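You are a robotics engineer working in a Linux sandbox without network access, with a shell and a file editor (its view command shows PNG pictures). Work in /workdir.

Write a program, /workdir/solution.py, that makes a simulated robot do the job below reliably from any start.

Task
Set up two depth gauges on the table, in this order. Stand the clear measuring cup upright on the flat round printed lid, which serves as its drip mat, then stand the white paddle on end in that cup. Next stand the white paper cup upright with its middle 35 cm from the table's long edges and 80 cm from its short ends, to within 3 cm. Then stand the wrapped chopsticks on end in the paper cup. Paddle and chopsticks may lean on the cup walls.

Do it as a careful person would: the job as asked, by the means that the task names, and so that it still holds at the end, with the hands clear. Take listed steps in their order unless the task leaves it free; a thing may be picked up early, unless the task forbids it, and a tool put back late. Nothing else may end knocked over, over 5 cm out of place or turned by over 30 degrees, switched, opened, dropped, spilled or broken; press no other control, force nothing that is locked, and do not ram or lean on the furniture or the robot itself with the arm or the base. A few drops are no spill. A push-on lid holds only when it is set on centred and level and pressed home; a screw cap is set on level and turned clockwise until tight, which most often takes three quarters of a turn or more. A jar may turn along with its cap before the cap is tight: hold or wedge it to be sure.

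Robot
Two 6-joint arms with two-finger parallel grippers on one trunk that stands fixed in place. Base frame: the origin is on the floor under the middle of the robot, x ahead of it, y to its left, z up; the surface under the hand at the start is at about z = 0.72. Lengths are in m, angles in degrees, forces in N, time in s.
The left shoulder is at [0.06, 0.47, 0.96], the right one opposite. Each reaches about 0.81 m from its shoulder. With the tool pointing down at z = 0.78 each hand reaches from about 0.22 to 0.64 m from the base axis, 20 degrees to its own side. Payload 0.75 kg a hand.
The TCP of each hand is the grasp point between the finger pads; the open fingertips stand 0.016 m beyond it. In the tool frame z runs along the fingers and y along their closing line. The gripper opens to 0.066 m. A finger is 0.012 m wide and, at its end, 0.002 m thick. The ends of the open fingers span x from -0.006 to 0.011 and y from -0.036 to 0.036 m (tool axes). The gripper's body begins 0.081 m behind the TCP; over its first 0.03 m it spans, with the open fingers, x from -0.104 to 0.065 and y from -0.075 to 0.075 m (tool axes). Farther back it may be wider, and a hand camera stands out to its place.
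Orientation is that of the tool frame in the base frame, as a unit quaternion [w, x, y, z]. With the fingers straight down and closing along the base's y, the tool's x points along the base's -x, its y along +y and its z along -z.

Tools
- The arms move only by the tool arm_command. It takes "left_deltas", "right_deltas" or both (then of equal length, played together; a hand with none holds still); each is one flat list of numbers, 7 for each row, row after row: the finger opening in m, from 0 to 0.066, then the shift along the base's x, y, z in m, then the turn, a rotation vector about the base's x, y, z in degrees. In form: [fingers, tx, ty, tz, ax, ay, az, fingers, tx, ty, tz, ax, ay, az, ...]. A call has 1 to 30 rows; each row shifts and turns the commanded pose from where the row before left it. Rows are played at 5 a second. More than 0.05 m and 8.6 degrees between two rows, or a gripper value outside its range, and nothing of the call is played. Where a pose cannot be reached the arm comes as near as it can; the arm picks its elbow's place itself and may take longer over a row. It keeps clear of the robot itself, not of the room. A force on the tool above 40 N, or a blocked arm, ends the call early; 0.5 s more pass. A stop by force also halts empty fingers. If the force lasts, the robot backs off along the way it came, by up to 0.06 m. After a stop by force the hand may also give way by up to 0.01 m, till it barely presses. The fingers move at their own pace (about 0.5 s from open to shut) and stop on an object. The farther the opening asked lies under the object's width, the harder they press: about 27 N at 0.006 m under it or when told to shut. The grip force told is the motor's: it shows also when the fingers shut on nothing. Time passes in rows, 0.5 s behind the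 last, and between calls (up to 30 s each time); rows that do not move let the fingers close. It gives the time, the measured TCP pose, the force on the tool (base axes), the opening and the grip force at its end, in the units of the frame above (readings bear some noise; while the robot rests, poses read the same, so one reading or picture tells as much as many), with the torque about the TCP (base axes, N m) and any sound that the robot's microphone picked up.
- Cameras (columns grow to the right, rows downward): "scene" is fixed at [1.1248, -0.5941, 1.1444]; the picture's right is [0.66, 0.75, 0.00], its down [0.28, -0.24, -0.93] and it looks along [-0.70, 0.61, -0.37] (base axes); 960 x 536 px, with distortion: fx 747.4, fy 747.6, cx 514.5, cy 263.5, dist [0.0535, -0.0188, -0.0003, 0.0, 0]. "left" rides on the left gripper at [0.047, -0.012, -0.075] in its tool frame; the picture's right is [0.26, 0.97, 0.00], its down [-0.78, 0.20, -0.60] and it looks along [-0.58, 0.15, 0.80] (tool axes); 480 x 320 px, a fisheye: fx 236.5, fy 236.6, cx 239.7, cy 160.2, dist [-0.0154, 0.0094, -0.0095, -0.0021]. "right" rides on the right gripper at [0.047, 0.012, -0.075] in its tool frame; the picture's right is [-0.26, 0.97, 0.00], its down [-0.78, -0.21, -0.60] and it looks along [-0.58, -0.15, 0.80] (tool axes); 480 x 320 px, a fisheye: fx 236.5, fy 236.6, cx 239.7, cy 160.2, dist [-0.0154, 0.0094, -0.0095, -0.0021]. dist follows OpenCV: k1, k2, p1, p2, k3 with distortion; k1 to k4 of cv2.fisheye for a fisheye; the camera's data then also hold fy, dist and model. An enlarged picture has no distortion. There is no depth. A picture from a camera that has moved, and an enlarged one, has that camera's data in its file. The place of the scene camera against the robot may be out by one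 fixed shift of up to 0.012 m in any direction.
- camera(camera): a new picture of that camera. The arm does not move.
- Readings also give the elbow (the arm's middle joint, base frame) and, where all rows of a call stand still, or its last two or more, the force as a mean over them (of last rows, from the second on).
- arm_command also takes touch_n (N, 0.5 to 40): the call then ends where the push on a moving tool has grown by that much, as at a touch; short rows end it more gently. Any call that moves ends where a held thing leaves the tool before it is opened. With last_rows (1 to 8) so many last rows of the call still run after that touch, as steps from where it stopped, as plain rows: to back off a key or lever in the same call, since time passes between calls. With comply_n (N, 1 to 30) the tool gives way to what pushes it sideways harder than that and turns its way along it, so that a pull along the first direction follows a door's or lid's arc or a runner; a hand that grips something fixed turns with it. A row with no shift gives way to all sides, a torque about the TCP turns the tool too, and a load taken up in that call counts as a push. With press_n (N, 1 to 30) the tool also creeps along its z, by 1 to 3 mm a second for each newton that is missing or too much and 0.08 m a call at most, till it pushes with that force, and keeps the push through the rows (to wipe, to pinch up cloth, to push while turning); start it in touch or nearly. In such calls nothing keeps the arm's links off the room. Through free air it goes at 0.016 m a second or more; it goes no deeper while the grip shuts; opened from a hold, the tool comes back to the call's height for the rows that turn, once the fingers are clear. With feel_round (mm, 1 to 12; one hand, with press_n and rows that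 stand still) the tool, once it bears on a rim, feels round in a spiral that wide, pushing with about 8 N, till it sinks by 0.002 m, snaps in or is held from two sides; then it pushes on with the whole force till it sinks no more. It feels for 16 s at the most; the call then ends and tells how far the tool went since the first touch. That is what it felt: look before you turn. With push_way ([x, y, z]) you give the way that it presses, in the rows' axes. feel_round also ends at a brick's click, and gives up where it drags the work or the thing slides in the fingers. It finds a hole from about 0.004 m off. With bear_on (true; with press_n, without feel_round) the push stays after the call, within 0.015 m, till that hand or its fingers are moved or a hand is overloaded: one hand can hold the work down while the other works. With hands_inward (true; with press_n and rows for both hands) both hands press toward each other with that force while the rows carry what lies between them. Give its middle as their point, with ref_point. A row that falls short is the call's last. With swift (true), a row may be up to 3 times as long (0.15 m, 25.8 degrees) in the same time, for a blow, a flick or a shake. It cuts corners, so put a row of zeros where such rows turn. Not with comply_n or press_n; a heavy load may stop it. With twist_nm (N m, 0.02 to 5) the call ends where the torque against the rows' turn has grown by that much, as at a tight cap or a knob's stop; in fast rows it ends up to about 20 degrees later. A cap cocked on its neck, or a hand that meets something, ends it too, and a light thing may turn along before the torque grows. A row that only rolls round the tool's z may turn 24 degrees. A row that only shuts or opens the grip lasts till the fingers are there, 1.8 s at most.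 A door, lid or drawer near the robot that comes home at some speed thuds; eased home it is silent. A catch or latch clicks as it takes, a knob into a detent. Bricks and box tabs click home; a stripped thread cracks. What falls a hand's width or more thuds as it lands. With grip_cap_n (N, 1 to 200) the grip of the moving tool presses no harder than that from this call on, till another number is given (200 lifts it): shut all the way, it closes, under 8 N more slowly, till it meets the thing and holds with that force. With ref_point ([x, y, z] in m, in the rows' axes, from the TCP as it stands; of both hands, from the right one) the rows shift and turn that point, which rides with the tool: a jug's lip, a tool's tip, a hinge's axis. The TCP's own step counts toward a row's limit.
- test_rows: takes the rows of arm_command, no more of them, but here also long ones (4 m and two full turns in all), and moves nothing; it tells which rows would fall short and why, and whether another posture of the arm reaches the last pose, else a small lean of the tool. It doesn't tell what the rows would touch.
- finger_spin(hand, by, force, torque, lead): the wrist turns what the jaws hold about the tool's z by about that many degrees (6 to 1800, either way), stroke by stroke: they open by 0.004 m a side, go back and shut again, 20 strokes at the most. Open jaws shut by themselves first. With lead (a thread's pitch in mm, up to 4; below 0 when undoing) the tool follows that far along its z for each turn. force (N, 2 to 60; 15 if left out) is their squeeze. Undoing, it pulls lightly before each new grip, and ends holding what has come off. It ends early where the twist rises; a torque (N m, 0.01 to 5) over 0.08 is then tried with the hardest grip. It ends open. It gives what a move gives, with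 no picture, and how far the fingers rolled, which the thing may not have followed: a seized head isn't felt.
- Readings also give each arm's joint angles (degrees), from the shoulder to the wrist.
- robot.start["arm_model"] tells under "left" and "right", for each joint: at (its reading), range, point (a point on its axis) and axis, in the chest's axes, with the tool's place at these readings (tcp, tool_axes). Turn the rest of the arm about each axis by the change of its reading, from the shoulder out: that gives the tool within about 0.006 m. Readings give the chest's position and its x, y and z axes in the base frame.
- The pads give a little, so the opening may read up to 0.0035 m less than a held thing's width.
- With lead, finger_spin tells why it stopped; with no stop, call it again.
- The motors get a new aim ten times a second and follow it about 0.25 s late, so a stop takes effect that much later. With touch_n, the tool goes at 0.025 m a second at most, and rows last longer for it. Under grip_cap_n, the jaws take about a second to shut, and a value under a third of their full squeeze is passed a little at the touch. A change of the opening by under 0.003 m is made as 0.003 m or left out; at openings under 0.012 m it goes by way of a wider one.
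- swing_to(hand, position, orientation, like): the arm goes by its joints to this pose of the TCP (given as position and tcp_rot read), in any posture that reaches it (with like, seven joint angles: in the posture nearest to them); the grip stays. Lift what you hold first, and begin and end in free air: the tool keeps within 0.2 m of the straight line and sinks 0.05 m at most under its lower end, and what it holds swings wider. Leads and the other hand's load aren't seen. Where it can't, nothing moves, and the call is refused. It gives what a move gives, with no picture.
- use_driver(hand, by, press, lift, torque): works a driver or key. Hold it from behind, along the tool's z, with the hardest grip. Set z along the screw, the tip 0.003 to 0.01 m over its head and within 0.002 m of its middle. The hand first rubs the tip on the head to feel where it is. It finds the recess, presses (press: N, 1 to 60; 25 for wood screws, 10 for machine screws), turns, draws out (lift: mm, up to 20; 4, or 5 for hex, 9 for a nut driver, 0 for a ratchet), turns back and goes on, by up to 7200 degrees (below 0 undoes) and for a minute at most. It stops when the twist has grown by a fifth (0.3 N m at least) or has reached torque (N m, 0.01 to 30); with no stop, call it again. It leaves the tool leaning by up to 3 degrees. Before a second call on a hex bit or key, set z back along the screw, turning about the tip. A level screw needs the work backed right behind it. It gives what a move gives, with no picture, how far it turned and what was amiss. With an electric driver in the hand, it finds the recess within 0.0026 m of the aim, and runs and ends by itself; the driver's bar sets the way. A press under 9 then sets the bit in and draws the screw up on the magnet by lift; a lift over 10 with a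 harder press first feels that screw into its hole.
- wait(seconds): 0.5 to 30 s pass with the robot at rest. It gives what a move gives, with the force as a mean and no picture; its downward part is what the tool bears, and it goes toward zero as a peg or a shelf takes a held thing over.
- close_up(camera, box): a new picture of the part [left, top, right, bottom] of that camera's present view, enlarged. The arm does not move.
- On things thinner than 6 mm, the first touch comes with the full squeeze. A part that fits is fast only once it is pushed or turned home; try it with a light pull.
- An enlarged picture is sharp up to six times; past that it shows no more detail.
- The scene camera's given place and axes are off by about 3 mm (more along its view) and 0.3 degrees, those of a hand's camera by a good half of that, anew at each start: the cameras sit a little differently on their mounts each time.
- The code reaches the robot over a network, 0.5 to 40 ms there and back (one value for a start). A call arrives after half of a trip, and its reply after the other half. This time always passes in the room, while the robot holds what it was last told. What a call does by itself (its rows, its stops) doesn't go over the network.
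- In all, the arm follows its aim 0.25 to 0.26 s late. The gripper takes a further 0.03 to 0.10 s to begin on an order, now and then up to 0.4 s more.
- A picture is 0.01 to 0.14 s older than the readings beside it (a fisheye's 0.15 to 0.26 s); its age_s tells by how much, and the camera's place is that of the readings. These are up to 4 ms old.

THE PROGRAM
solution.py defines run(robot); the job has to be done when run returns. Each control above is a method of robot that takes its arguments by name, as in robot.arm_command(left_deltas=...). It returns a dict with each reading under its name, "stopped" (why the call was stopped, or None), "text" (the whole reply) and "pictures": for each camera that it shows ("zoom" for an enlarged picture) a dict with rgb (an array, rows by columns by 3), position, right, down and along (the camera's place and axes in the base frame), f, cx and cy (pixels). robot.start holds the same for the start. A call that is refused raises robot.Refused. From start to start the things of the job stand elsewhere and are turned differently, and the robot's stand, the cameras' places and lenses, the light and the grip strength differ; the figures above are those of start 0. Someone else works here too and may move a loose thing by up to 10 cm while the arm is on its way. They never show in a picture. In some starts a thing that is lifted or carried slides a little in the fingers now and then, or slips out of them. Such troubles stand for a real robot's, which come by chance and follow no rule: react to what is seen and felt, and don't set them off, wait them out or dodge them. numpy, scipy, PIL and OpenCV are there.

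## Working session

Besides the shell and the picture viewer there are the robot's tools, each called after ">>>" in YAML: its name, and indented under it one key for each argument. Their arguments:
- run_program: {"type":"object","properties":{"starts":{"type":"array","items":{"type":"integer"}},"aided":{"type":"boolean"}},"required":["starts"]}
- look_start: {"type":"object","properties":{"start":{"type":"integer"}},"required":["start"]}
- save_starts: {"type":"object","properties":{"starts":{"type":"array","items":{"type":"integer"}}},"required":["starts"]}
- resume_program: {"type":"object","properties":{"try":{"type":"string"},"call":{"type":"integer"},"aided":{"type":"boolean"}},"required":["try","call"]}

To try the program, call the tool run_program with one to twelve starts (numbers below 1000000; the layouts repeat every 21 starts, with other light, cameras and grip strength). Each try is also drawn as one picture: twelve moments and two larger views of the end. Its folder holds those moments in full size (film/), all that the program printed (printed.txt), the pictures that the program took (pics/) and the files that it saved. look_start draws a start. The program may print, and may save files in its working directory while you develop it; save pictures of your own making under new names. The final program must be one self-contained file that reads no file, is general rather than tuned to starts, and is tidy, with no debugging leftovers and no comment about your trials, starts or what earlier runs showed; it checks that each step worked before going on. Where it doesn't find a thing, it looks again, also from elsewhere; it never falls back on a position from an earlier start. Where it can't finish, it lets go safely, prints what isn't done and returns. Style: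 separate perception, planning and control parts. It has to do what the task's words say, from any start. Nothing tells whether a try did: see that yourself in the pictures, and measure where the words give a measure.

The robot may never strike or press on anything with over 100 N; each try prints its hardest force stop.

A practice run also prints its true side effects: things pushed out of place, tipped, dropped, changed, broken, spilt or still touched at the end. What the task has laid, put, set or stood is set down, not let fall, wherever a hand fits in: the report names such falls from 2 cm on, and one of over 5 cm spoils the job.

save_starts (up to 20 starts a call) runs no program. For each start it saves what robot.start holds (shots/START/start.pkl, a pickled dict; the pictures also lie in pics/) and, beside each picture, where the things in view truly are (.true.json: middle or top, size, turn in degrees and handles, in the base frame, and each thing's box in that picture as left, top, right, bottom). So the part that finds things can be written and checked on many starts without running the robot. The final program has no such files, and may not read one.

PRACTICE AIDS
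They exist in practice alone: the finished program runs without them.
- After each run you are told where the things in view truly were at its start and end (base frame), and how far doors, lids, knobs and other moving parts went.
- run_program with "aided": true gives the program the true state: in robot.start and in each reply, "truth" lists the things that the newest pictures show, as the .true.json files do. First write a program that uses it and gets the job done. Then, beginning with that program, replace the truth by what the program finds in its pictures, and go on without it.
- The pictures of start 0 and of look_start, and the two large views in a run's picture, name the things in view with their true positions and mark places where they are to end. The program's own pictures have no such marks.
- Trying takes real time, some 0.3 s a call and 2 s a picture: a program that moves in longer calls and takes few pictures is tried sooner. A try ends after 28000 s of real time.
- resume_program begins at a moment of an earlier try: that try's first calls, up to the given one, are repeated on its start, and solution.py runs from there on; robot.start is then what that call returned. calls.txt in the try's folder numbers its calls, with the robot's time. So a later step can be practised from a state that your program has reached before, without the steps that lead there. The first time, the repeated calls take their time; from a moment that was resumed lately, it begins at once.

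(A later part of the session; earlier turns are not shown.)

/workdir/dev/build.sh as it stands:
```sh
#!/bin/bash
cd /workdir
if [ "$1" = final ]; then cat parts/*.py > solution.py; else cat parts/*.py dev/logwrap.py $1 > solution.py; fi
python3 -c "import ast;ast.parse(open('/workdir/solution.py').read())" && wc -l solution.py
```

```bash
cd /workdir; dev/build.sh final; sed -n 1,560p solution.py
```

```text
1696 solution.py
"""Set up two depth gauges: a paddle in a measuring cup on a lid, and chopsticks
in a paper cup in the middle of the table.

Perception fits the things' outlines to the edges in pictures. Every fit feeds one
Kalman filter, which holds the things' poses and the errors of arms and cameras.
Planning chooses grasps and clear paths. Control plays them on the soft arms.
The job does the steps in their order and checks each one by sight.

Poses are 4 x 4 matrices, lengths are in metres and angles in radians.
"""
from collections import Counter, namedtuple
from contextlib import suppress
from enum import IntEnum
from functools import cached_property
from itertools import chain, product

import cv2
import numpy as np
from scipy.ndimage import binary_fill_holes
from scipy.spatial import KDTree
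from scipy.spatial.transform import Rotation

SIDES = ("left", "right")
CAMERAS = ("scene", *SIDES)
X, Y, Z = 0, 1, 2
DEG = np.pi / 180
TABLE_Z = 0.72


class Setback(Exception):
    """An action did not work out; the step has to look again and start over."""


def other_side(side):
    return SIDES[1 - SIDES.index(side)]


# ======================================================================================
# Geometry
# ======================================================================================

def shift(x=0.0, y=0.0, z=0.0):
    """Translation(s); the arguments broadcast."""
    offset = np.stack(np.broadcast_arrays(x, y, z), -1)
    pose = np.tile(np.eye(4), offset.shape[:-1] + (1, 1))
    pose[..., :3, 3] = offset
    return pose


def turn(axis, angle):
    """Rotation(s) about a coordinate axis."""
    pose = np.tile(np.eye(4), np.shape(angle) + (1, 1))
    i, j = (axis + 1) % 3, (axis + 2) % 3
    pose[..., i, i] = pose[..., j, j] = np.cos(angle)
    pose[..., j, i] = np.sin(angle)
    pose[..., i, j] = -np.sin(angle)
    return pose


def nudge(step):
    """Pose(s) from six numbers each: a shift and a rotation vector."""
    step = np.asarray(step, float)
    pose = shift(step[..., 0], step[..., 1], step[..., 2])
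    pose[..., :3, :3] = Rotation.from_rotvec(step[..., 3:]).as_matrix()
    return pose


def step_between(start, end):
    """The six numbers with start @ nudge(step) == end."""
    change = np.linalg.inv(start) @ end
    return np.r_[change[:3, 3], Rotation.from_matrix(change[:3, :3]).as_rotvec()]


def moved(pose, points):
    """Points (n x 3) carried by pose(s)."""
    return points @ np.swapaxes(pose[..., :3, :3], -1, -2) + pose[..., None, :3, 3]


def length(vectors):
    return np.linalg.norm(vectors, axis=-1)


def unit(vectors):
    return vectors / (length(vectors)[..., None] + 1e-12)


def heading(vector):
    return np.arctan2(vector[..., 1], vector[..., 0])


def lowest(points):
    return points[points[:, Z].argmin()]


def grid(*axes):
    """All combinations of the values, as one array for each axis."""
    return [values.ravel() for values in np.meshgrid(*axes, indexing="ij")]


def scatter(shifts, degrees, pivot=np.eye(4)):
    """Covariance of a pose's nudge, from standard deviations along and about a pivot's axes."""
    axes = pivot[:3, :3].T
    ways = np.block([[axes, np.zeros((3, 3))], [np.cross(pivot[:3, 3], axes), axes]])
    ways *= np.r_[shifts, np.multiply(degrees, DEG)][:, None]
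    return ways.T @ ways


def ring(radius, z, count):
    """Points on a level circle, and its tangents there."""
    angle = np.linspace(0, 2 * np.pi, count, endpoint=False)
    cos, sin = np.cos(angle), np.sin(angle)
    return np.c_[radius * cos, radius * sin, np.full(count, z)], np.c_[-sin, cos, 0 * cos]


# ======================================================================================
# The things. outline(eye) gives points and tangents of the edges seen from a place,
# body holds points all over a thing, and tinted those that bear its telling tint.
# The fingers come down on it with its opening, and read within grip_widths on it.
# ======================================================================================

class Cup:
    """An open cone; its origin is the middle of its foot."""
    is_round = True
    floor = 0.004
    opening, grip_widths = 0.028, (0.0005, 0.012)

    def __init__(self, name, foot, top, height, tint):
        self.name, self.foot, self.top, self.height, self.tint = name, foot, top, height, tint
        self.slope = np.arctan2(top - foot, height)
        self.body = np.vstack([ring(self.radius_at(z), z, 12)[0] for z in (0, height / 2, height)])
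        band = ring(foot, 0.004, 24)[0]
        self.tinted = band[band[:, X] > foot / 2]

    def radius_at(self, z):
        return self.foot + (self.top - self.foot) * z / self.height

    def outline(self, eye):
        toward = unit(eye * [1, 1, 0])
        grazing = self.radius_at(eye[Z]) / (length(eye[:2]) + 1e-9)
        rim, foot = ring(self.top, self.height, 56), ring(self.foot, 0, 40)
        near = foot[0] @ toward > grazing * self.foot
        points, tangents = [rim[0], foot[0][near]], [rim[1], foot[1][near]]
        if abs(grazing) < 1:
            z = np.linspace(0.05, 0.95, 18) * self.height
            for angle in heading(eye) + np.arccos(grazing) * np.array([-1, 1]):
                line = np.c_[np.outer(self.radius_at(z), [np.cos(angle), np.sin(angle)]), z]
                points.append(line)
                tangents.append(np.tile(unit(line[1] - line[0]), (len(z), 1)))
        return np.vstack(points), np.vstack(tangents)


class Lid:
    """A flat disc with a printed ring; its origin is the middle of its underside."""
    name, is_round, tint = "lid", True, "green"
    radius, height = 0.05, 0.006
    body = ring(radius, height, 12)[0]
    tinted = ring(0.0393, height, 24)[0]

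    def outline(self, eye):
        foot = ring(self.radius, 0, 40)
        near = foot[0] @ eye > self.radius ** 2
        edges = [ring(radius, self.height, 40) for radius in (0.038, 0.0405, 0.048)]
        edges.append((foot[0][near], foot[1][near]))
        return tuple(np.vstack(part) for part in zip(*edges))


class Stick:
    """A flat thing, mirror-symmetric about its x axis; z runs from 0 to its height."""
    is_round = False
    opening = 0.044

    def __init__(self, name, profile, height, tint, tinted, seams=(), reversible=False):
        self.name, self.height, self.tint = name, height, tint
        self.reversible = reversible    # it can be held by either end and stood on either
        self.half_length, self.half_width = np.max(profile, axis=0)
        handle = 2 * profile[0][1]
        self.grip_widths = (handle - 0.005, handle + 0.005)
        self.tinted = np.linspace([tinted[0], 0, height], [tinted[1], 0, height], 12)
        self.seams = np.transpose(grid(seams, np.linspace(-0.4, 0.4, 6) * handle, 0))
        side = np.c_[profile, np.zeros(len(profile))]
        bends = np.vstack([side * [1, -1, 1], side[::-1]])
        points, tangents = [], []
        for start, way in zip(bends, np.roll(bends, -1, axis=0) - bends):
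            count = round(length(way / [0.005, 0.002, 1]))      # the ends weigh more
            points += [start + way * (i + 0.5) / count for i in range(count)]
            tangents += [unit(way)] * count
        self.border, self.tangents = np.array(points), np.array(tangents)
        self.body = self.border[::5] + [0, 0, height / 2]

    def outline(self, eye):
        facing = np.sum(np.cross(self.tangents, [0, 0, 1]) * (eye - self.border), axis=1) > 0
        upper, lower = facing | (eye[Z] > self.height), facing | (eye[Z] < 0)
        up = np.array([0, 0, self.height])
        points = [self.border[upper] + up, self.border[lower], self.seams + up * (eye[Z] > 0)]
        across = np.tile([0, 1, 0], (len(self.seams), 1))
        return np.vstack(points), np.vstack([self.tangents[upper], self.tangents[lower], across])

    def leaning_poses(self, cup, wall_gap=0.0, rim_gap=0.0):
        """Poses in a cup, all the way round, from the foot of the wall to the opposite rim."""
        azimuth, face, end = grid(np.arange(0, 360, 10), [0, 180], [0] + [180] * self.reversible)
        foot = cup.foot - 0.002 - 0.35 * self.half_width - wall_gap
        lean = np.arctan2(foot + cup.top - 0.007 - rim_gap, cup.height - cup.floor)
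        return (turn(Z, azimuth * DEG) @ shift(-foot, 0, cup.floor + self.height * np.sin(lean) / 2)
                @ turn(Y, lean) @ turn(Z, face * DEG) @ turn(Y, np.pi / 2)
                @ shift(-self.half_length, 0, -self.height / 2) @ turn(Z, end * DEG))


class Table:
    """The table top; its origin is its middle. The edge under the robot's deck is left out."""
    name, height = "table", 0.0
    half_size = np.array([0.35, 0.8])

    def outline(self, eye):
        x, y = self.half_size
        bends = np.array([[0.05 - x, -y, 0], [x, -y, 0], [x, y, 0], [0.05 - x, y, 0]])
        edges = [np.linspace(start, end, 50) for start, end in zip(bends, bends[1:])]
        return np.vstack(edges), np.repeat(unit(np.diff(bends, axis=0)), 50, axis=0)


TABLE, LID = Table(), Lid()
MEASURING_CUP = Cup("measuring cup", foot=0.0322, top=0.0393, height=0.09, tint="clear")
PAPER_CUP = Cup("paper cup", foot=0.0335, top=0.0453, height=0.105, tint="green")
PADDLE = Stick("paddle", [(-0.11, 0.009), (0.03, 0.009), (0.03, 0.0115), (0.05, 0.027),
                          (0.092, 0.027), (0.101, 0.024), (0.107, 0.018), (0.11, 0.009)],
               height=0.008, tint="cream", tinted=(-0.1, 0.1))
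CHOPSTICKS = Stick("chopsticks", [(-0.105, 0.006), (-0.025, 0.006), (-0.025, 0.0072),
                                  (0.105, 0.0072)],
                   height=0.005, tint="wood", tinted=(-0.1, -0.03), seams=[-0.025], reversible=True)
CUPS = (PAPER_CUP, MEASURING_CUP)
THINGS = (PAPER_CUP, LID, MEASURING_CUP, PADDLE, CHOPSTICKS)    # in the order of searching


# ======================================================================================
# The arms' geometry
# ======================================================================================

class Linkage:
    """Kinematics of one arm: waist, shoulder, elbow and a roll-pitch-roll wrist."""
    USED = [0, 1, 3, 4, 5, 6]

    def __init__(self, start, side):
        self.side, model = side, start["arm_model"][side]
        shoulder, elbow, wrist = np.array(model["point"])[[1, 3, 5]]
        self.base = shoulder + start["chest position"]
        self.upper, self.fore = length(elbow - shoulder), length(wrist - elbow)
        self.tool = length(model["tcp"] - wrist)
        mirror = np.sign(model["axis"][0][Z])
        self.signs = np.array([mirror, 1, 1, mirror, 1, mirror])
        self.limits = np.array(model["range"])[self.USED].T * DEG
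        waist, lift = self._angles(model["at"])[:2]
        outward = (elbow - shoulder) @ [np.cos(waist), np.sin(waist), 0]
        self.crank = np.arctan2(outward, elbow[Z] - shoulder[Z]) - lift

    def _angles(self, reading):
        return np.array(reading)[self.USED] * self.signs * DEG

    def read(self, reply):
        """The joints in a reply; its TCP position tells them finer than its angles do."""
        joints = self._angles(reply[f"{self.side}_joint angles"])
        pose = self.tcp(joints)
        pose[:3, 3] = reply[f"{self.side}_position"]
        finer = self.solve(pose)
        return finer if np.abs(finer - joints).max() < DEG else joints

    def frames(self, joints):
        """Frames at the shoulder, elbow, wrist and TCP; each z runs along the arm."""
        q = np.moveaxis(np.asarray(joints), -1, 0)
        shoulder = shift(*self.base) @ turn(Z, q[0]) @ turn(Y, q[1] + self.crank)
        elbow = shoulder @ shift(z=self.upper) @ turn(Y, q[2] - self.crank)
        wrist = elbow @ shift(z=self.fore) @ turn(Z, q[3]) @ turn(Y, q[4])
        return shoulder, elbow, wrist, wrist @ turn(Z, q[5]) @ shift(z=self.tool)

    def tcp(self, joints):
        return self.frames(joints)[-1]

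    def solve(self, pose):
        """Joints for TCP pose(s), elbow up and wrist bent down; NaN out of reach."""
        wrist = pose[..., :3, 3] - pose[..., :3, Z] * self.tool - self.base
        cos = (length(wrist) ** 2 - self.upper ** 2 - self.fore ** 2) / (2 * self.upper * self.fore)
        bend = np.arccos(np.where(np.abs(cos) < 1, cos, np.nan))
        lift = (np.arctan2(length(wrist[..., :2]), wrist[..., Z])
                - np.arctan2(self.fore * np.sin(bend), self.upper + self.fore * cos))
        rest = turn(Y, -lift - bend) @ turn(Z, -heading(wrist)) @ pose
        return np.stack([heading(wrist), lift - self.crank, bend + self.crank,
                         heading(rest[..., :3, Z]), np.arccos(np.clip(rest[..., Z, Z], -1, 1)),
                         np.arctan2(rest[..., Z, Y], -rest[..., Z, X])], -1)

    def levers(self, joints):
        """The lever that weight at the hand has on each joint."""
        shoulder, elbow, wrist, tcp = self.frames(joints)
        load = moved(tcp, np.array([[-0.02, 0, -0.09]]))[..., 0, :]
        axes = [(shoulder, Y), (elbow, Y), (elbow, Z), (wrist, Y), (wrist, Z)]
        levers = [np.cross(frame[..., :3, axis], load - frame[..., :3, 3])[..., Z]
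                  for frame, axis in axes]
        return np.stack([0 * levers[0]] + levers, -1)


# ======================================================================================
# Perception: pictures and outline fitting
# ======================================================================================

class Picture:
    """One picture with its lens and its edges, indexed by direction."""
    BINS = 12

    def __init__(self, camera, data, white=None, finest_focal=np.inf):
        self.camera, self.white = camera, white
        self.pose = shift(*data["position"])
        axes = np.array([data["right"], data["down"], data["along"]]).T
        self.pose[:3, :3] = Rotation.from_matrix(axes).as_matrix()
        self.focal = np.array([data["f"], data.get("fy", data["f"])], float)
        self.centre = np.array([data["cx"], data["cy"]], float) - 0.5
        self.lens, self.distortion = data.get("model"), data.get("dist")
        rgb = np.asarray(data["rgb"], np.float32)
        scale = finest_focal / self.focal[0]
        if scale < 1:
            rgb = cv2.resize(rgb, None, fx=scale, fy=scale, interpolation=cv2.INTER_AREA)
            self.focal, self.centre = self.focal * scale, (self.centre + 0.5) * scale - 0.5
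        self.rgb, self.size = rgb, np.array(rgb.shape[1::-1])

    @cached_property
    def dark(self):
        """Where the robot's black parts are."""
        grey = cv2.GaussianBlur(self.rgb, (0, 0), 1).max(axis=2)
        return grey < 0.38 * np.percentile(grey, 90)

    @cached_property
    def hidden(self):
        """Where no edge can be expected. A hand's own fingers are always in front."""
        grow = cv2.erode if self.camera == "scene" else cv2.dilate
        return grow(np.uint8(self.dark), np.ones((5, 5))) > 0

    @cached_property
    def edges(self):
        """Edge mask and edge normals; brightness and hue count by their own grain."""
        mix = np.float32([[1 / 3, 1 / 3, 1 / 3], [1, 0, -1], [-0.5, 1, -0.5]])
        smooth = cv2.GaussianBlur(self.rgb @ mix.T, (0, 0), 1.0)
        smooth[..., 1:] = cv2.GaussianBlur(smooth[..., 1:], (0, 0), 0.8)
        dx, dy = (cv2.Sobel(smooth, cv2.CV_32F, *order) / 8 for order in ((1, 0), (0, 1)))
        grain = np.percentile(np.hypot(dx, dy)[~self.dark], 30, axis=0)
        grain = np.float32(np.clip(grain, [0.22, 0.12, 0.12], [0.6, 0.35, 0.35]))
        dx, dy = dx / grain, dy / grain
        xx, yy, xy = (dx * dx).sum(2), (dy * dy).sum(2), (dx * dy).sum(2)
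        contrast = np.sqrt((xx + yy + np.hypot(xx - yy, 2 * xy)) / 2)
        contrast -= 0.7 * cv2.morphologyEx(contrast, cv2.MORPH_OPEN, np.ones((9, 9)))  # shading
        normal = np.arctan2(cv2.blur(2 * xy, (3, 3)), cv2.blur(xx - yy, (3, 3))) / 2
        dx, dy = (np.int16(20 * contrast * part(normal)) for part in (np.cos, np.sin))
        return (cv2.Canny(dx, dy, 20 * 3.0, 20 * 5.0, L2gradient=True) > 0) & ~self.hidden, normal

    @cached_property
    def nearest_edge(self):
        return self._index(self.edges[0])

    @cached_property
    def nearest_border(self):
        """Like nearest_edge, for the edges round the table top alone."""
        whole = np.uint8(binary_fill_holes(self.top))
        rim = cv2.morphologyEx(whole, cv2.MORPH_GRADIENT, np.ones((13, 13)))
        return self._index(self.edges[0] & (rim > 0))

    def _index(self, edges):
        """For each direction and pixel, the nearest of these edges that runs that way."""
        index = []
        for angle in np.arange(self.BINS, dtype=np.float32) * np.pi / self.BINS:
            alike = edges & (np.abs(np.cos(self.edges[1] - angle)) > np.cos(20 * DEG))
            alike[0, 0] = True
            label = cv2.distanceTransformWithLabels(
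                np.uint8(~alike), cv2.DIST_L2, 5, labelType=cv2.DIST_LABEL_PIXEL)[1]
            index.append(np.int16(np.argwhere(alike)[:, ::-1])[label - 1])
        return np.array(index)

    @cached_property
    def top(self):
        """The bare table top: the plain, pale areas that lie before the robot."""
        plain = cv2.erode(np.uint8(~(self.edges[0] | self.dark)), np.ones((7, 7)))
        plain &= np.ptp(self.rgb, axis=2) < 0.24 * self.rgb.max(axis=2) + 0.2 * np.maximum(
            self.rgb[..., 2] - self.rgb[..., 0], 0)
        count, areas = cv2.connectedComponents(plain)
        before = np.transpose(grid(np.arange(0.3, 0.72, 0.02), np.arange(-0.6, 0.6, 0.02), TABLE_Z))
        cells, inside = self.cells(self.project(moved(np.linalg.inv(self.pose), before)))
        votes = np.bincount(areas[cells][inside], minlength=count)
        votes[0] = 0
        return (votes > max(3, 0.1 * votes.max()))[areas]

    def table_colour(self):
        return np.median(self.rgb[self.top if self.top.any() else ~self.dark], axis=0)

    @cached_property
    def tints(self):
        """Where each tint is, judged against the camera's white."""
        logs = np.log((cv2.GaussianBlur(self.rgb, (0, 0), 0.7) + 8) / (self.white + 8))
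        red, green, blue = np.moveaxis(logs, -1, 0)
        return {"green": cv2.dilate(np.uint8(green - red > 0.07), np.ones((5, 5))),
                "wood": red - blue > 0.18, "cream": (red - blue > 0.015) & (red - blue < 0.18),
                "clear": np.abs(green - red) < 0.07}

    def tint(self, thing, poses):
        """How much of its tint a thing would show at pose(s) in the camera's frame."""
        cells = self.cells(self.project(moved(poses, thing.tinted)))[0]
        return self.tints[thing.tint][cells].mean(-1)

    def project(self, points):
        """Pixels of points given in the camera's frame."""
        k = self.distortion
        x, y, z = np.moveaxis(points, -1, 0)
        if self.lens == "fisheye":
            off_axis = np.hypot(x, y) + 1e-9
            angle = np.minimum(np.arctan2(off_axis, z), 1.4)
            scale = angle * np.polyval([*k[3::-1], 1], angle ** 2) / off_axis
        else:
            scale = 1 / np.maximum(z, 1e-3)
            if self.lens is not None:
                squared = np.minimum((x * x + y * y) * scale ** 2, 2)
                scale = scale * np.polyval([k[4], k[1], k[0], 1], squared)
        return np.stack([x * scale, y * scale], -1) * self.focal + self.centre

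    def cells(self, pixels):
        """Array indices of pixels, and which of them lie in the picture."""
        kept = np.clip(pixels, 2, self.size - 3)
        column, row = np.moveaxis((kept + 0.5).astype(int), -1, 0)
        return (row, column), (kept == pixels).all(-1)


class Fit:
    """The best match of a thing's outline near an expected pose in the camera's frame.

    spread is the covariance of that pose's error, as a nudge. Afterwards: pose is the
    fitted pose, seen the share of the outline in view, support the share of that which
    lies on edges, and surprise the squared Mahalanobis distance from the expectation.
    information and pull are the edges' evidence on the nudge, in information form.
    """
    TOLERANCE = 2.0
    INDEPENDENT_EDGES = 14

    def __init__(self, picture, thing, expected, spread, covered=False, guesses=1000):
        self.picture, self.expected, self.hidden = picture, expected, picture.hidden | covered
        self.index = picture.nearest_border if thing is TABLE else picture.nearest_edge
        self.outline = thing.outline(np.linalg.inv(expected)[:3, 3])
        self.prior = np.linalg.inv(spread + 1e-10 * np.eye(6))
        self.stretch = length(project_outline(picture, expected, *self.outline)[1]).mean()
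        steps = np.random.default_rng(0).multivariate_normal(np.zeros(6), 1.7 * spread, guesses)
        steps[0] = 0
        pixels, _, _, gaps, visible = self._match(steps)
        strays = length(pixels - pixels[0])[visible > 0]
        tolerance = np.clip(np.median(strays) / 3 if strays.size else 0, 3, 14)
        steps = steps[np.argsort(-self._merit(steps, gaps, visible, tolerance))[:guesses // 50]]
        for width in np.geomspace(tolerance, self.TOLERANCE, 7):
            steps = self._improve(steps, width)[0]
        merit = self._merit(steps, *self._match(steps)[3:], self.TOLERANCE)
        step = steps[[np.argmax(merit)]]
        self.outline = thing.outline(np.linalg.inv(expected @ nudge(step[0]))[:3, 3])
        for _ in range(4):
            step, information, pull = self._improve(step, self.TOLERANCE)
        gaps, visible = self._match(step)[3:]
        self.step, self.information, self.pull = step[0], information[0], pull[0]
        self.pose = expected @ nudge(self.step)
        self.seen = visible.mean()
        self.support = np.sum(visible * (gaps < self.TOLERANCE)) / max(visible.sum(), 1)
        self.surprise = self.step @ self.prior @ self.step

    def surprise_under(self, spread):
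        """How much the edges disagree with the expected pose, given that it is this sure."""
        return self.step @ np.linalg.solve(np.eye(6) + self.information @ spread, self.pull)

    def _match(self, steps):
        return match_edges(self.picture, self.index, self.hidden, self.expected @ nudge(steps),
                           self.outline, self.stretch)

    def _merit(self, steps, gaps, visible, tolerance):
        agreement = visible * (np.exp(-(gaps / tolerance) ** 2) - 0.35)
        surprise = np.einsum("ki,ij,kj->k", steps, self.prior, steps)
        return agreement.sum(1) / max(visible.sum(1).max(), 1) - 0.003 * surprise

    def _improve(self, steps, width):
        """One robust Gauss-Newton round for each of the steps."""
        pixels, normals, offsets, gaps, visible = self._match(steps)
        poses = self.expected @ nudge((steps[:, None] + 1e-5 * np.eye(6)).reshape(-1, 6))
        places = moved(poses.reshape(-1, 6, 4, 4), self.outline[0])
        slopes = np.einsum("kjnc,knc->knj", self.picture.project(places) - pixels[:, None],
                           normals) / 1e-5
        weights = visible * np.exp(-(gaps / width) ** 2)
        weights *= np.minimum(self.INDEPENDENT_EDGES / (weights.sum(1, keepdims=True) + 1e-9), 0.3)
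        weights /= (width / 4) ** 2 + (0.0004 * self.picture.focal[0] / length(places[:, 0])) ** 2
        information = np.einsum("kni,kn,knj->kij", slopes, weights, slopes)
        pull = (np.einsum("kni,kn->ki", slopes, weights * offsets)
                + np.einsum("kij,kj->ki", information, steps))
        return np.linalg.solve(information + self.prior, pull[..., None])[..., 0], information, pull


def project_outline(picture, poses, points, tangents):
    pixels = picture.project(moved(poses, points))
    return pixels, picture.project(moved(poses, points + 1e-4 * tangents)) - pixels


def match_edges(picture, index, hidden, poses, outline, least_stretch=0):
    """Lay an outline on a picture at each pose. Gives its pixels and normals, the way to
    the nearest like edge along the normal, the distance to it, and how much of the
    outline each point shows: nothing if it is out of view, else 1 on average, or less
    where the pose shrinks the outline under the least stretch."""
    pixels, along = project_outline(picture, poses, *outline)
    stretch = length(along) + 1e-12
    normals = along[..., ::-1] * [1, -1] / stretch[..., None]
    bins = np.round(heading(normals) * picture.BINS / np.pi).astype(int) % picture.BINS
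    cells, inside = picture.cells(pixels)
    way = index[(bins, *cells)] - pixels
    shares = stretch / np.maximum(stretch.mean(-1, keepdims=True), least_stretch)
    visible = shares * (inside & ~hidden[cells])
    return pixels, normals, np.sum(way * normals, -1), length(way), visible


def scan_table(picture, camera, table, thing):
    """Search the whole table for a thing. Gives likely poses, the best first."""
    spans = [np.arange(0.05 - half, half - 0.05, 0.007) for half in TABLE.half_size]
    spots = moved(table, np.transpose(grid(*spans, 0)))
    view = np.linalg.inv(camera)
    middles = moved(view, spots + [0, 0, thing.height / 2])
    cells, inside = picture.cells(picture.project(middles))
    scale = picture.focal[0] / length(middles)
    clear = cv2.distanceTransform(np.uint8(~picture.edges[0]), cv2.DIST_L2, 3)[cells]
    busy = inside & ~picture.dark[cells] & (clear < (0.04 if thing.is_round else 0.008) * scale)
    spots, scale = spots[busy], scale[busy, None]
    if not len(spots):
        return []
    if thing.is_round:
        toward = camera[:3, 3] - spots
        eye = np.array([np.median(length(toward[:, :2])), 0, toward[0, Z]])
        yaws = [heading(toward)]
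    else:
        eye, yaws = np.array([0, 0, 1.0]), np.arange(0, 360, 6) * DEG
    outline = [part[::3] for part in thing.outline(eye)]
    poses = np.array([shift(*spots.T) @ turn(Z, yaw) for yaw in yaws])
    merits = []
    for batch in view @ poses:
        gaps, visible = match_edges(picture, picture.nearest_edge, picture.hidden,
                                    batch, outline)[3:]
        merits.append(np.mean(visible * (np.exp(-(gaps / (0.006 * scale)) ** 2) - 0.35), 1))
    order = np.argsort(-np.ravel(merits))[:3000]
    poses, merits = poses.reshape(-1, 4, 4)[order], np.ravel(merits)[order]
    poses = poses[np.argsort(-merits - 0.25 * picture.tint(thing, view @ poses))]
    spread = np.diag([0.006, 0.006, 0.003, 0, 0, 0 if thing.is_round else 3 * DEG]) ** 2
    found = []
    while len(poses) and len(found) < 5:
        fit = Fit(picture, thing, view @ poses[0], spread, guesses=200)
        score = fit.seen * (fit.support - 0.35) + 0.25 * picture.tint(thing, fit.pose)
        found.append((score, camera @ fit.pose))
        apart = length(poses[:, :3, 3] - poses[0, :3, 3]) > 0.025
        poses = poses[apart | (poses[:, :3, X] @ poses[0, :3, X] < 0.9)]
    return [pose for score, pose in sorted(found, key=lambda item: -item[0]) if score > 0.15]


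# ======================================================================================
# Perception: what is believed about things, arms and cameras
# ======================================================================================

class Belief:
    """A Kalman filter over the things' poses and the errors of arms and cameras.

    An arm's error is an offset and a sag of each joint, a shift of its base, and a small
    rest at the hand that is forgotten as the posture changes. A thing's holder is a hand,
    the cup that it stands in, or None. Things that have not been seen where they are
```

>>> run_program:
  starts: [400,401,402,403,404,405,406,407,408,409,410,411]

```text
start 400: the program ran to its end; ended at 403 s after 267 calls; force stops 0; side effects: none; picture: runs/035_start400/film.png
truly, at the start (base frame, m): measuring cup middle [0.761, -0.482, 0.765], turned 34.0 degrees; moulded cup lid middle [0.624, -0.145, 0.722], turned -155.0 degrees; mixing paddle middle [0.602, 0.266, 0.724], turned 34.0 degrees; beaker top [0.761, -0.482, 0.724], turned 34.0 degrees; paper cup middle [0.514, -0.272, 0.773], turned -1.0 degrees; first drawing table top [0.5, -0.1, 0.72], turned 180.0 degrees; wrapped chopsticks middle [0.338, 0.261, 0.722], turned -136.0 degrees; line cup top [0.514, -0.272, 0.724], turned -1.0 degrees
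truly, at the end (base frame, m): measuring cup middle [0.642, -0.138, 0.77], turned 28.0 degrees; moulded cup lid middle [0.638, -0.137, 0.722], turned -154.0 degrees; mixing paddle middle [0.678, -0.131, 0.824], turned -169.0 degrees; beaker top [0.642, -0.138, 0.729], turned 28.0 degrees; paper cup middle [0.498, -0.105, 0.773], turned 22.0 degrees; first drawing table top [0.5, -0.1, 0.72], turned 180.0 degrees; wrapped chopsticks middle [0.495, -0.074, 0.813], turned -83.0 degrees; line cup top [0.498, -0.105, 0.724], turned 22.0 degrees
Setback: the measuring cup slipped out of the fingers.
Setback: the paddle slipped out of the fingers.
Setback: lost sight of the paddle.

start 401: the program ran to its end; ended at 377 s after 236 calls; force stops 0; side effects: none; picture: runs/035_start401/film.png
truly, at the start (base frame, m): measuring cup middle [0.678, -0.451, 0.765], turned 57.0 degrees; moulded cup lid middle [0.471, -0.278, 0.722], turned -172.0 degrees; mixing paddle middle [0.678, 0.221, 0.724], turned -72.0 degrees; beaker top [0.678, -0.451, 0.724], turned 57.0 degrees; paper cup middle [0.331, -0.278, 0.773], turned -70.0 degrees; first drawing table top [0.45, -0.1, 0.72], turned -180.0 degrees; wrapped chopsticks middle [0.311, 0.286, 0.722], turned -64.0 degrees; line cup top [0.331, -0.278, 0.724], turned -70.0 degrees; soup spoon middle [0.604, -0.6, 0.726], turned 180.0 degrees
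truly, at the end (base frame, m): measuring cup middle [0.474, -0.277, 0.77], turned 131.0 degrees; moulded cup lid middle [0.471, -0.278, 0.722], turned -172.0 degrees; mixing paddle middle [0.503, -0.299, 0.824], turned 144.0 degrees; beaker top [0.474, -0.277, 0.729], turned 131.0 degrees; paper cup middle [0.449, -0.1, 0.773], turned -7.0 degrees; first drawing table top [0.45, -0.1, 0.72], turned -180.0 degrees; wrapped chopsticks middle [0.421, -0.087, 0.813], turned 157.0 degrees; line cup top [0.449, -0.1, 0.724], turned -7.0 degrees
Setback: the measuring cup has moved.
Setback: the chopsticks slipped out of the fingers.
Setback: the chopsticks slipped out of the fingers.

start 402: the program ran to its end; ended at 292 s after 185 calls; force stops 0; side effects: none; picture: runs/035_start402/film.png
truly, at the start (base frame, m): measuring cup middle [0.59, -0.469, 0.765], turned -179.0 degrees; moulded cup lid middle [0.663, -0.19, 0.722], turned 163.0 degrees; mixing paddle middle [0.546, 0.153, 0.724], turned -64.0 degrees; beaker top [0.59, -0.469, 0.724], turned -179.0 degrees; paper cup middle [0.265, -0.357, 0.773], turned 92.0 degrees; first drawing table top [0.5, -0.05, 0.72], turned -180.0 degrees; wrapped chopsticks middle [0.411, 0.116, 0.722], turned 89.0 degrees; line cup top [0.265, -0.357, 0.724], turned 92.0 degrees; soup spoon middle [0.555, -0.55, 0.726], turned 180.0 degrees
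truly, at the end (base frame, m): measuring cup middle [0.664, -0.189, 0.77], turned -130.0 degrees; moulded cup lid middle [0.664, -0.19, 0.722], turned 164.0 degrees; mixing paddle middle [0.65, -0.223, 0.824], turned 68.0 degrees; beaker top [0.664, -0.189, 0.729], turned -130.0 degrees; paper cup middle [0.499, -0.051, 0.773], turned -154.0 degrees; first drawing table top [0.5, -0.05, 0.72], turned -180.0 degrees; wrapped chopsticks middle [0.499, -0.021, 0.813], turned 88.0 degrees; line cup top [0.499, -0.051, 0.724], turned -154.0 degrees; soup spoon middle [0.555, -0.55, 0.726], turned 180.0 degrees

start 403: the program ran to its end; ended at 296 s after 185 calls; force stops 0; side effects: none; picture: runs/035_start403/film.png
truly, at the start (base frame, m): measuring cup middle [0.522, -0.457, 0.765], turned -25.0 degrees; moulded cup lid middle [0.532, -0.187, 0.722], turned 44.0 degrees; mixing paddle middle [0.487, 0.085, 0.724], turned -120.0 degrees; beaker top [0.522, -0.457, 0.724], turned -25.0 degrees; paper cup middle [0.336, -0.307, 0.773], turned 99.0 degrees; first drawing table top [0.5, -0.05, 0.72], turned -180.0 degrees; wrapped chopsticks middle [0.284, 0.222, 0.722], turned 10.0 degrees; line cup top [0.336, -0.307, 0.724], turned 99.0 degrees; soup spoon middle [0.505, -0.55, 0.726], turned 180.0 degrees
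truly, at the end (base frame, m): measuring cup middle [0.537, -0.189, 0.77], turned -17.0 degrees; moulded cup lid middle [0.532, -0.186, 0.722], turned 44.0 degrees; mixing paddle middle [0.568, -0.209, 0.824], turned 147.0 degrees; beaker top [0.537, -0.189, 0.729], turned -17.0 degrees; paper cup middle [0.496, -0.049, 0.773], turned -160.0 degrees; first drawing table top [0.5, -0.05, 0.72], turned -180.0 degrees; wrapped chopsticks middle [0.496, -0.019, 0.813], turned 90.0 degrees; line cup top [0.496, -0.049, 0.724], turned -160.0 degrees; soup spoon middle [0.505, -0.55, 0.726], turned 180.0 degrees

start 404: the program ran to its end; ended at 334 s after 213 calls; force stops 0; side effects: none; picture: runs/035_start404/film.png
truly, at the start (base frame, m): measuring cup middle [0.475, -0.308, 0.765], turned 118.0 degrees; moulded cup lid middle [0.429, -0.149, 0.722], turned -172.0 degrees; mixing paddle middle [0.583, 0.153, 0.724], turned 159.0 degrees; beaker top [0.475, -0.308, 0.724], turned 118.0 degrees; paper cup middle [0.293, -0.37, 0.773], turned 90.0 degrees; first drawing table top [0.55, -0.05, 0.72], turned 180.0 degrees; wrapped chopsticks middle [0.336, 0.146, 0.722], turned 118.0 degrees; line cup top [0.293, -0.37, 0.724], turned 90.0 degrees; soup spoon middle [0.512, -0.55, 0.726], turned 180.0 degrees
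truly, at the end (base frame, m): measuring cup middle [0.426, -0.137, 0.77], turned 152.0 degrees; moulded cup lid middle [0.426, -0.148, 0.722], turned -172.0 degrees; mixing paddle middle [0.398, -0.113, 0.824], turned -41.0 degrees; beaker top [0.426, -0.137, 0.729], turned 152.0 degrees; paper cup middle [0.549, -0.047, 0.773], turned -3.0 degrees; first drawing table top [0.55, -0.05, 0.72], turned 180.0 degrees; wrapped chopsticks middle [0.547, -0.016, 0.813], turned -86.0 degrees; line cup top [0.549, -0.047, 0.724], turned -3.0 degrees; soup spoon middle [0.512, -0.55, 0.726], turned 180.0 degrees
Setback: lost sight of the measuring cup.
Setback: the paddle slipped out of the fingers.

start 405: the program ran to its end; ended at 310 s after 190 calls; force stops 0; side effects: none; picture: runs/035_start405/film.png
truly, at the start (base frame, m): measuring cup middle [0.442, -0.348, 0.765], turned -21.0 degrees; moulded cup lid middle [0.536, -0.175, 0.722], turned -115.0 degrees; mixing paddle middle [0.577, 0.274, 0.724], turned -132.0 degrees; beaker top [0.442, -0.348, 0.724], turned -21.0 degrees; paper cup middle [0.259, -0.239, 0.773], turned 89.0 degrees; first drawing table top [0.5, -0.05, 0.72], turned -180.0 degrees; wrapped chopsticks middle [0.319, 0.211, 0.722], turned -61.0 degrees; line cup top [0.259, -0.239, 0.724], turned 89.0 degrees; soup spoon middle [0.464, -0.55, 0.726], turned 180.0 degrees
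truly, at the end (base frame, m): measuring cup middle [0.542, -0.177, 0.77], turned 62.0 degrees; moulded cup lid middle [0.536, -0.175, 0.722], turned -115.0 degrees; mixing paddle middle [0.575, -0.195, 0.824], turned 152.0 degrees; beaker top [0.542, -0.177, 0.729], turned 62.0 degrees; paper cup middle [0.498, -0.051, 0.773], turned -138.0 degrees; first drawing table top [0.5, -0.05, 0.72], turned -180.0 degrees; wrapped chopsticks middle [0.5, -0.02, 0.813], turned 89.0 degrees; line cup top [0.498, -0.051, 0.724], turned -138.0 degrees; soup spoon middle [0.464, -0.55, 0.726], turned 180.0 degrees
Setback: the measuring cup has moved.

start 406: the program ran to its end; ended at 262 s after 164 calls; force stops 0; side effects: none; picture: runs/035_start406/film.png
truly, at the start (base frame, m): measuring cup middle [0.651, -0.198, 0.765], turned 114.0 degrees; moulded cup lid middle [0.473, -0.207, 0.722], turned 97.0 degrees; mixing paddle middle [0.7, 0.246, 0.724], turned 49.0 degrees; beaker top [0.651, -0.198, 0.724], turned 114.0 degrees; paper cup middle [0.327, -0.308, 0.773], turned -175.0 degrees; first drawing table top [0.6, -0.05, 0.72], turned -180.0 degrees; wrapped chopsticks middle [0.448, 0.303, 0.722], turned 39.0 degrees; line cup top [0.327, -0.308, 0.724], turned -175.0 degrees; soup spoon middle [0.544, -0.55, 0.726], turned 180.0 degrees
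truly, at the end (base frame, m): measuring cup middle [0.469, -0.212, 0.77], turned 91.0 degrees; moulded cup lid middle [0.473, -0.206, 0.722], turned 96.0 degrees; mixing paddle middle [0.46, -0.176, 0.824], turned -75.0 degrees; beaker top [0.469, -0.212, 0.729], turned 91.0 degrees; paper cup middle [0.599, -0.053, 0.773], turned 113.0 degrees; first drawing table top [0.6, -0.05, 0.72], turned -180.0 degrees; wrapped chopsticks middle [0.571, -0.04, 0.813], turned -24.0 degrees; line cup top [0.599, -0.053, 0.724], turned 113.0 degrees; soup spoon middle [0.544, -0.55, 0.726], turned 180.0 degrees
Setback: the chopsticks has moved.

start 407: the program ran to its end; ended at 307 s after 192 calls; force stops 1, the hardest at 40 N; side effects: none; picture: runs/035_start407/film.png
truly, at the start (base frame, m): measuring cup middle [0.641, -0.374, 0.765], turned -171.0 degrees; moulded cup lid middle [0.692, -0.175, 0.722], turned 143.0 degrees; mixing paddle middle [0.616, 0.09, 0.724], turned -99.0 degrees; beaker top [0.641, -0.374, 0.724], turned -171.0 degrees; paper cup middle [0.412, -0.284, 0.773], turned -14.0 degrees; first drawing table top [0.55, 0.0, 0.72], turned 180.0 degrees; wrapped chopsticks middle [0.385, 0.263, 0.722], turned -46.0 degrees; line cup top [0.412, -0.284, 0.724], turned -14.0 degrees; soup spoon middle [0.655, -0.589, 0.726], turned 180.0 degrees
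truly, at the end (base frame, m): measuring cup middle [0.684, -0.18, 0.77], turned 164.0 degrees; moulded cup lid middle [0.692, -0.176, 0.722], turned 143.0 degrees; mixing paddle middle [0.671, -0.215, 0.824], turned 71.0 degrees; beaker top [0.684, -0.18, 0.729], turned 164.0 degrees; paper cup middle [0.545, -0.001, 0.773], turned -87.0 degrees; first drawing table top [0.55, 0.0, 0.72], turned 180.0 degrees; wrapped chopsticks middle [0.573, -0.014, 0.813], turned 155.0 degrees; line cup top [0.545, -0.001, 0.724], turned -87.0 degrees

start 408: the program ran to its end; ended at 270 s after 169 calls; force stops 0; side effects: none; picture: runs/035_start408/film.png
truly, at the start (base frame, m): measuring cup middle [0.693, -0.469, 0.765], turned 8.0 degrees; moulded cup lid middle [0.685, -0.231, 0.722], turned -156.0 degrees; mixing paddle middle [0.555, 0.137, 0.724], turned 70.0 degrees; beaker top [0.693, -0.469, 0.724], turned 8.0 degrees; paper cup middle [0.299, -0.287, 0.773], turned -94.0 degrees; first drawing table top [0.55, -0.1, 0.72], turned 180.0 degrees; wrapped chopsticks middle [0.278, 0.268, 0.722], turned 86.0 degrees; line cup top [0.299, -0.287, 0.724], turned -94.0 degrees
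truly, at the end (base frame, m): measuring cup middle [0.684, -0.235, 0.77], turned 29.0 degrees; moulded cup lid middle [0.684, -0.232, 0.722], turned -156.0 degrees; mixing paddle middle [0.673, -0.27, 0.825], turned 72.0 degrees; beaker top [0.684, -0.235, 0.729], turned 29.0 degrees; paper cup middle [0.551, -0.103, 0.773], turned 173.0 degrees; first drawing table top [0.55, -0.1, 0.72], turned 180.0 degrees; wrapped chopsticks middle [0.541, -0.073, 0.813], turned -72.0 degrees; line cup top [0.551, -0.103, 0.724], turned 173.0 degrees

start 409: the program ran to its end; ended at 325 s after 210 calls; force stops 0; side effects: none; picture: runs/035_start409/film.png
truly, at the start (base frame, m): measuring cup middle [0.666, -0.506, 0.765], turned -25.0 degrees; moulded cup lid middle [0.577, -0.312, 0.722], turned 132.0 degrees; mixing paddle middle [0.532, 0.204, 0.724], turned -169.0 degrees; beaker top [0.666, -0.506, 0.724], turned -25.0 degrees; paper cup middle [0.409, -0.263, 0.773], turned 44.0 degrees; first drawing table top [0.5, -0.15, 0.72], turned -180.0 degrees; wrapped chopsticks middle [0.296, 0.011, 0.722], turned -159.0 degrees; line cup top [0.409, -0.263, 0.724], turned 44.0 degrees; soup spoon middle [0.567, -0.65, 0.726], turned 180.0 degrees
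truly, at the end (base frame, m): measuring cup middle [0.581, -0.315, 0.77], turned 23.0 degrees; moulded cup lid middle [0.578, -0.312, 0.722], turned 132.0 degrees; mixing paddle middle [0.611, -0.337, 0.824], turned 144.0 degrees; beaker top [0.581, -0.315, 0.729], turned 23.0 degrees; paper cup middle [0.499, -0.147, 0.773], turned 72.0 degrees; first drawing table top [0.5, -0.15, 0.72], turned -180.0 degrees; wrapped chopsticks middle [0.473, -0.131, 0.813], turned -32.0 degrees; line cup top [0.499, -0.147, 0.724], turned 72.0 degrees

start 410: the program ran to its end; ended at 319 s after 196 calls; force stops 0; side effects: none; picture: runs/035_start410/film.png
truly, at the start (base frame, m): measuring cup middle [0.636, -0.433, 0.765], turned -135.0 degrees; moulded cup lid middle [0.631, -0.193, 0.722], turned -135.0 degrees; mixing paddle middle [0.697, 0.262, 0.724], turned -66.0 degrees; beaker top [0.636, -0.433, 0.724], turned -135.0 degrees; paper cup middle [0.283, -0.26, 0.773], turned 96.0 degrees; first drawing table top [0.5, -0.05, 0.72], turned -180.0 degrees; wrapped chopsticks middle [0.314, 0.215, 0.722], turned -153.0 degrees; line cup top [0.283, -0.26, 0.724], turned 96.0 degrees; soup spoon middle [0.527, -0.55, 0.726], turned 180.0 degrees
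truly, at the end (base frame, m): measuring cup middle [0.63, -0.189, 0.77], turned -133.0 degrees; moulded cup lid middle [0.63, -0.193, 0.722], turned -135.0 degrees; mixing paddle middle [0.649, -0.157, 0.824], turned -121.0 degrees; beaker top [0.63, -0.189, 0.729], turned -133.0 degrees; paper cup middle [0.496, -0.054, 0.773], turned 11.0 degrees; first drawing table top [0.5, -0.05, 0.72], turned -180.0 degrees; wrapped chopsticks middle [0.495, -0.023, 0.813], turned -87.0 degrees; line cup top [0.496, -0.054, 0.724], turned 11.0 degrees; soup spoon middle [0.527, -0.55, 0.726], turned 180.0 degrees

start 411: the program ran to its end; ended at 250 s after 155 calls; force stops 0; side effects: none; picture: runs/035_start411/film.png
truly, at the start (base frame, m): measuring cup middle [0.571, -0.293, 0.765], turned 125.0 degrees; moulded cup lid middle [0.377, -0.128, 0.722], turned 27.0 degrees; mixing paddle middle [0.551, 0.195, 0.724], turned -97.0 degrees; beaker top [0.571, -0.293, 0.724], turned 125.0 degrees; paper cup middle [0.244, -0.273, 0.773], turned 77.0 degrees; first drawing table top [0.55, 0.0, 0.72], turned -180.0 degrees; wrapped chopsticks middle [0.379, 0.168, 0.722], turned 74.0 degrees; line cup top [0.244, -0.273, 0.724], turned 77.0 degrees; soup spoon middle [0.489, -0.5, 0.726], turned 180.0 degrees
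truly, at the end (base frame, m): measuring cup middle [0.377, -0.121, 0.77], turned 164.0 degrees; moulded cup lid middle [0.377, -0.128, 0.722], turned 27.0 degrees; mixing paddle middle [0.377, -0.085, 0.825], turned -89.0 degrees; beaker top [0.377, -0.121, 0.729], turned 164.0 degrees; paper cup middle [0.557, -0.002, 0.773], turned -23.0 degrees; first drawing table top [0.55, 0.0, 0.72], turned -180.0 degrees; wrapped chopsticks middle [0.553, 0.028, 0.813], turned 96.0 degrees; line cup top [0.557, -0.002, 0.724], turned -23.0 degrees; soup spoon middle [0.489, -0.5, 0.726], turned 180.0 degrees
```

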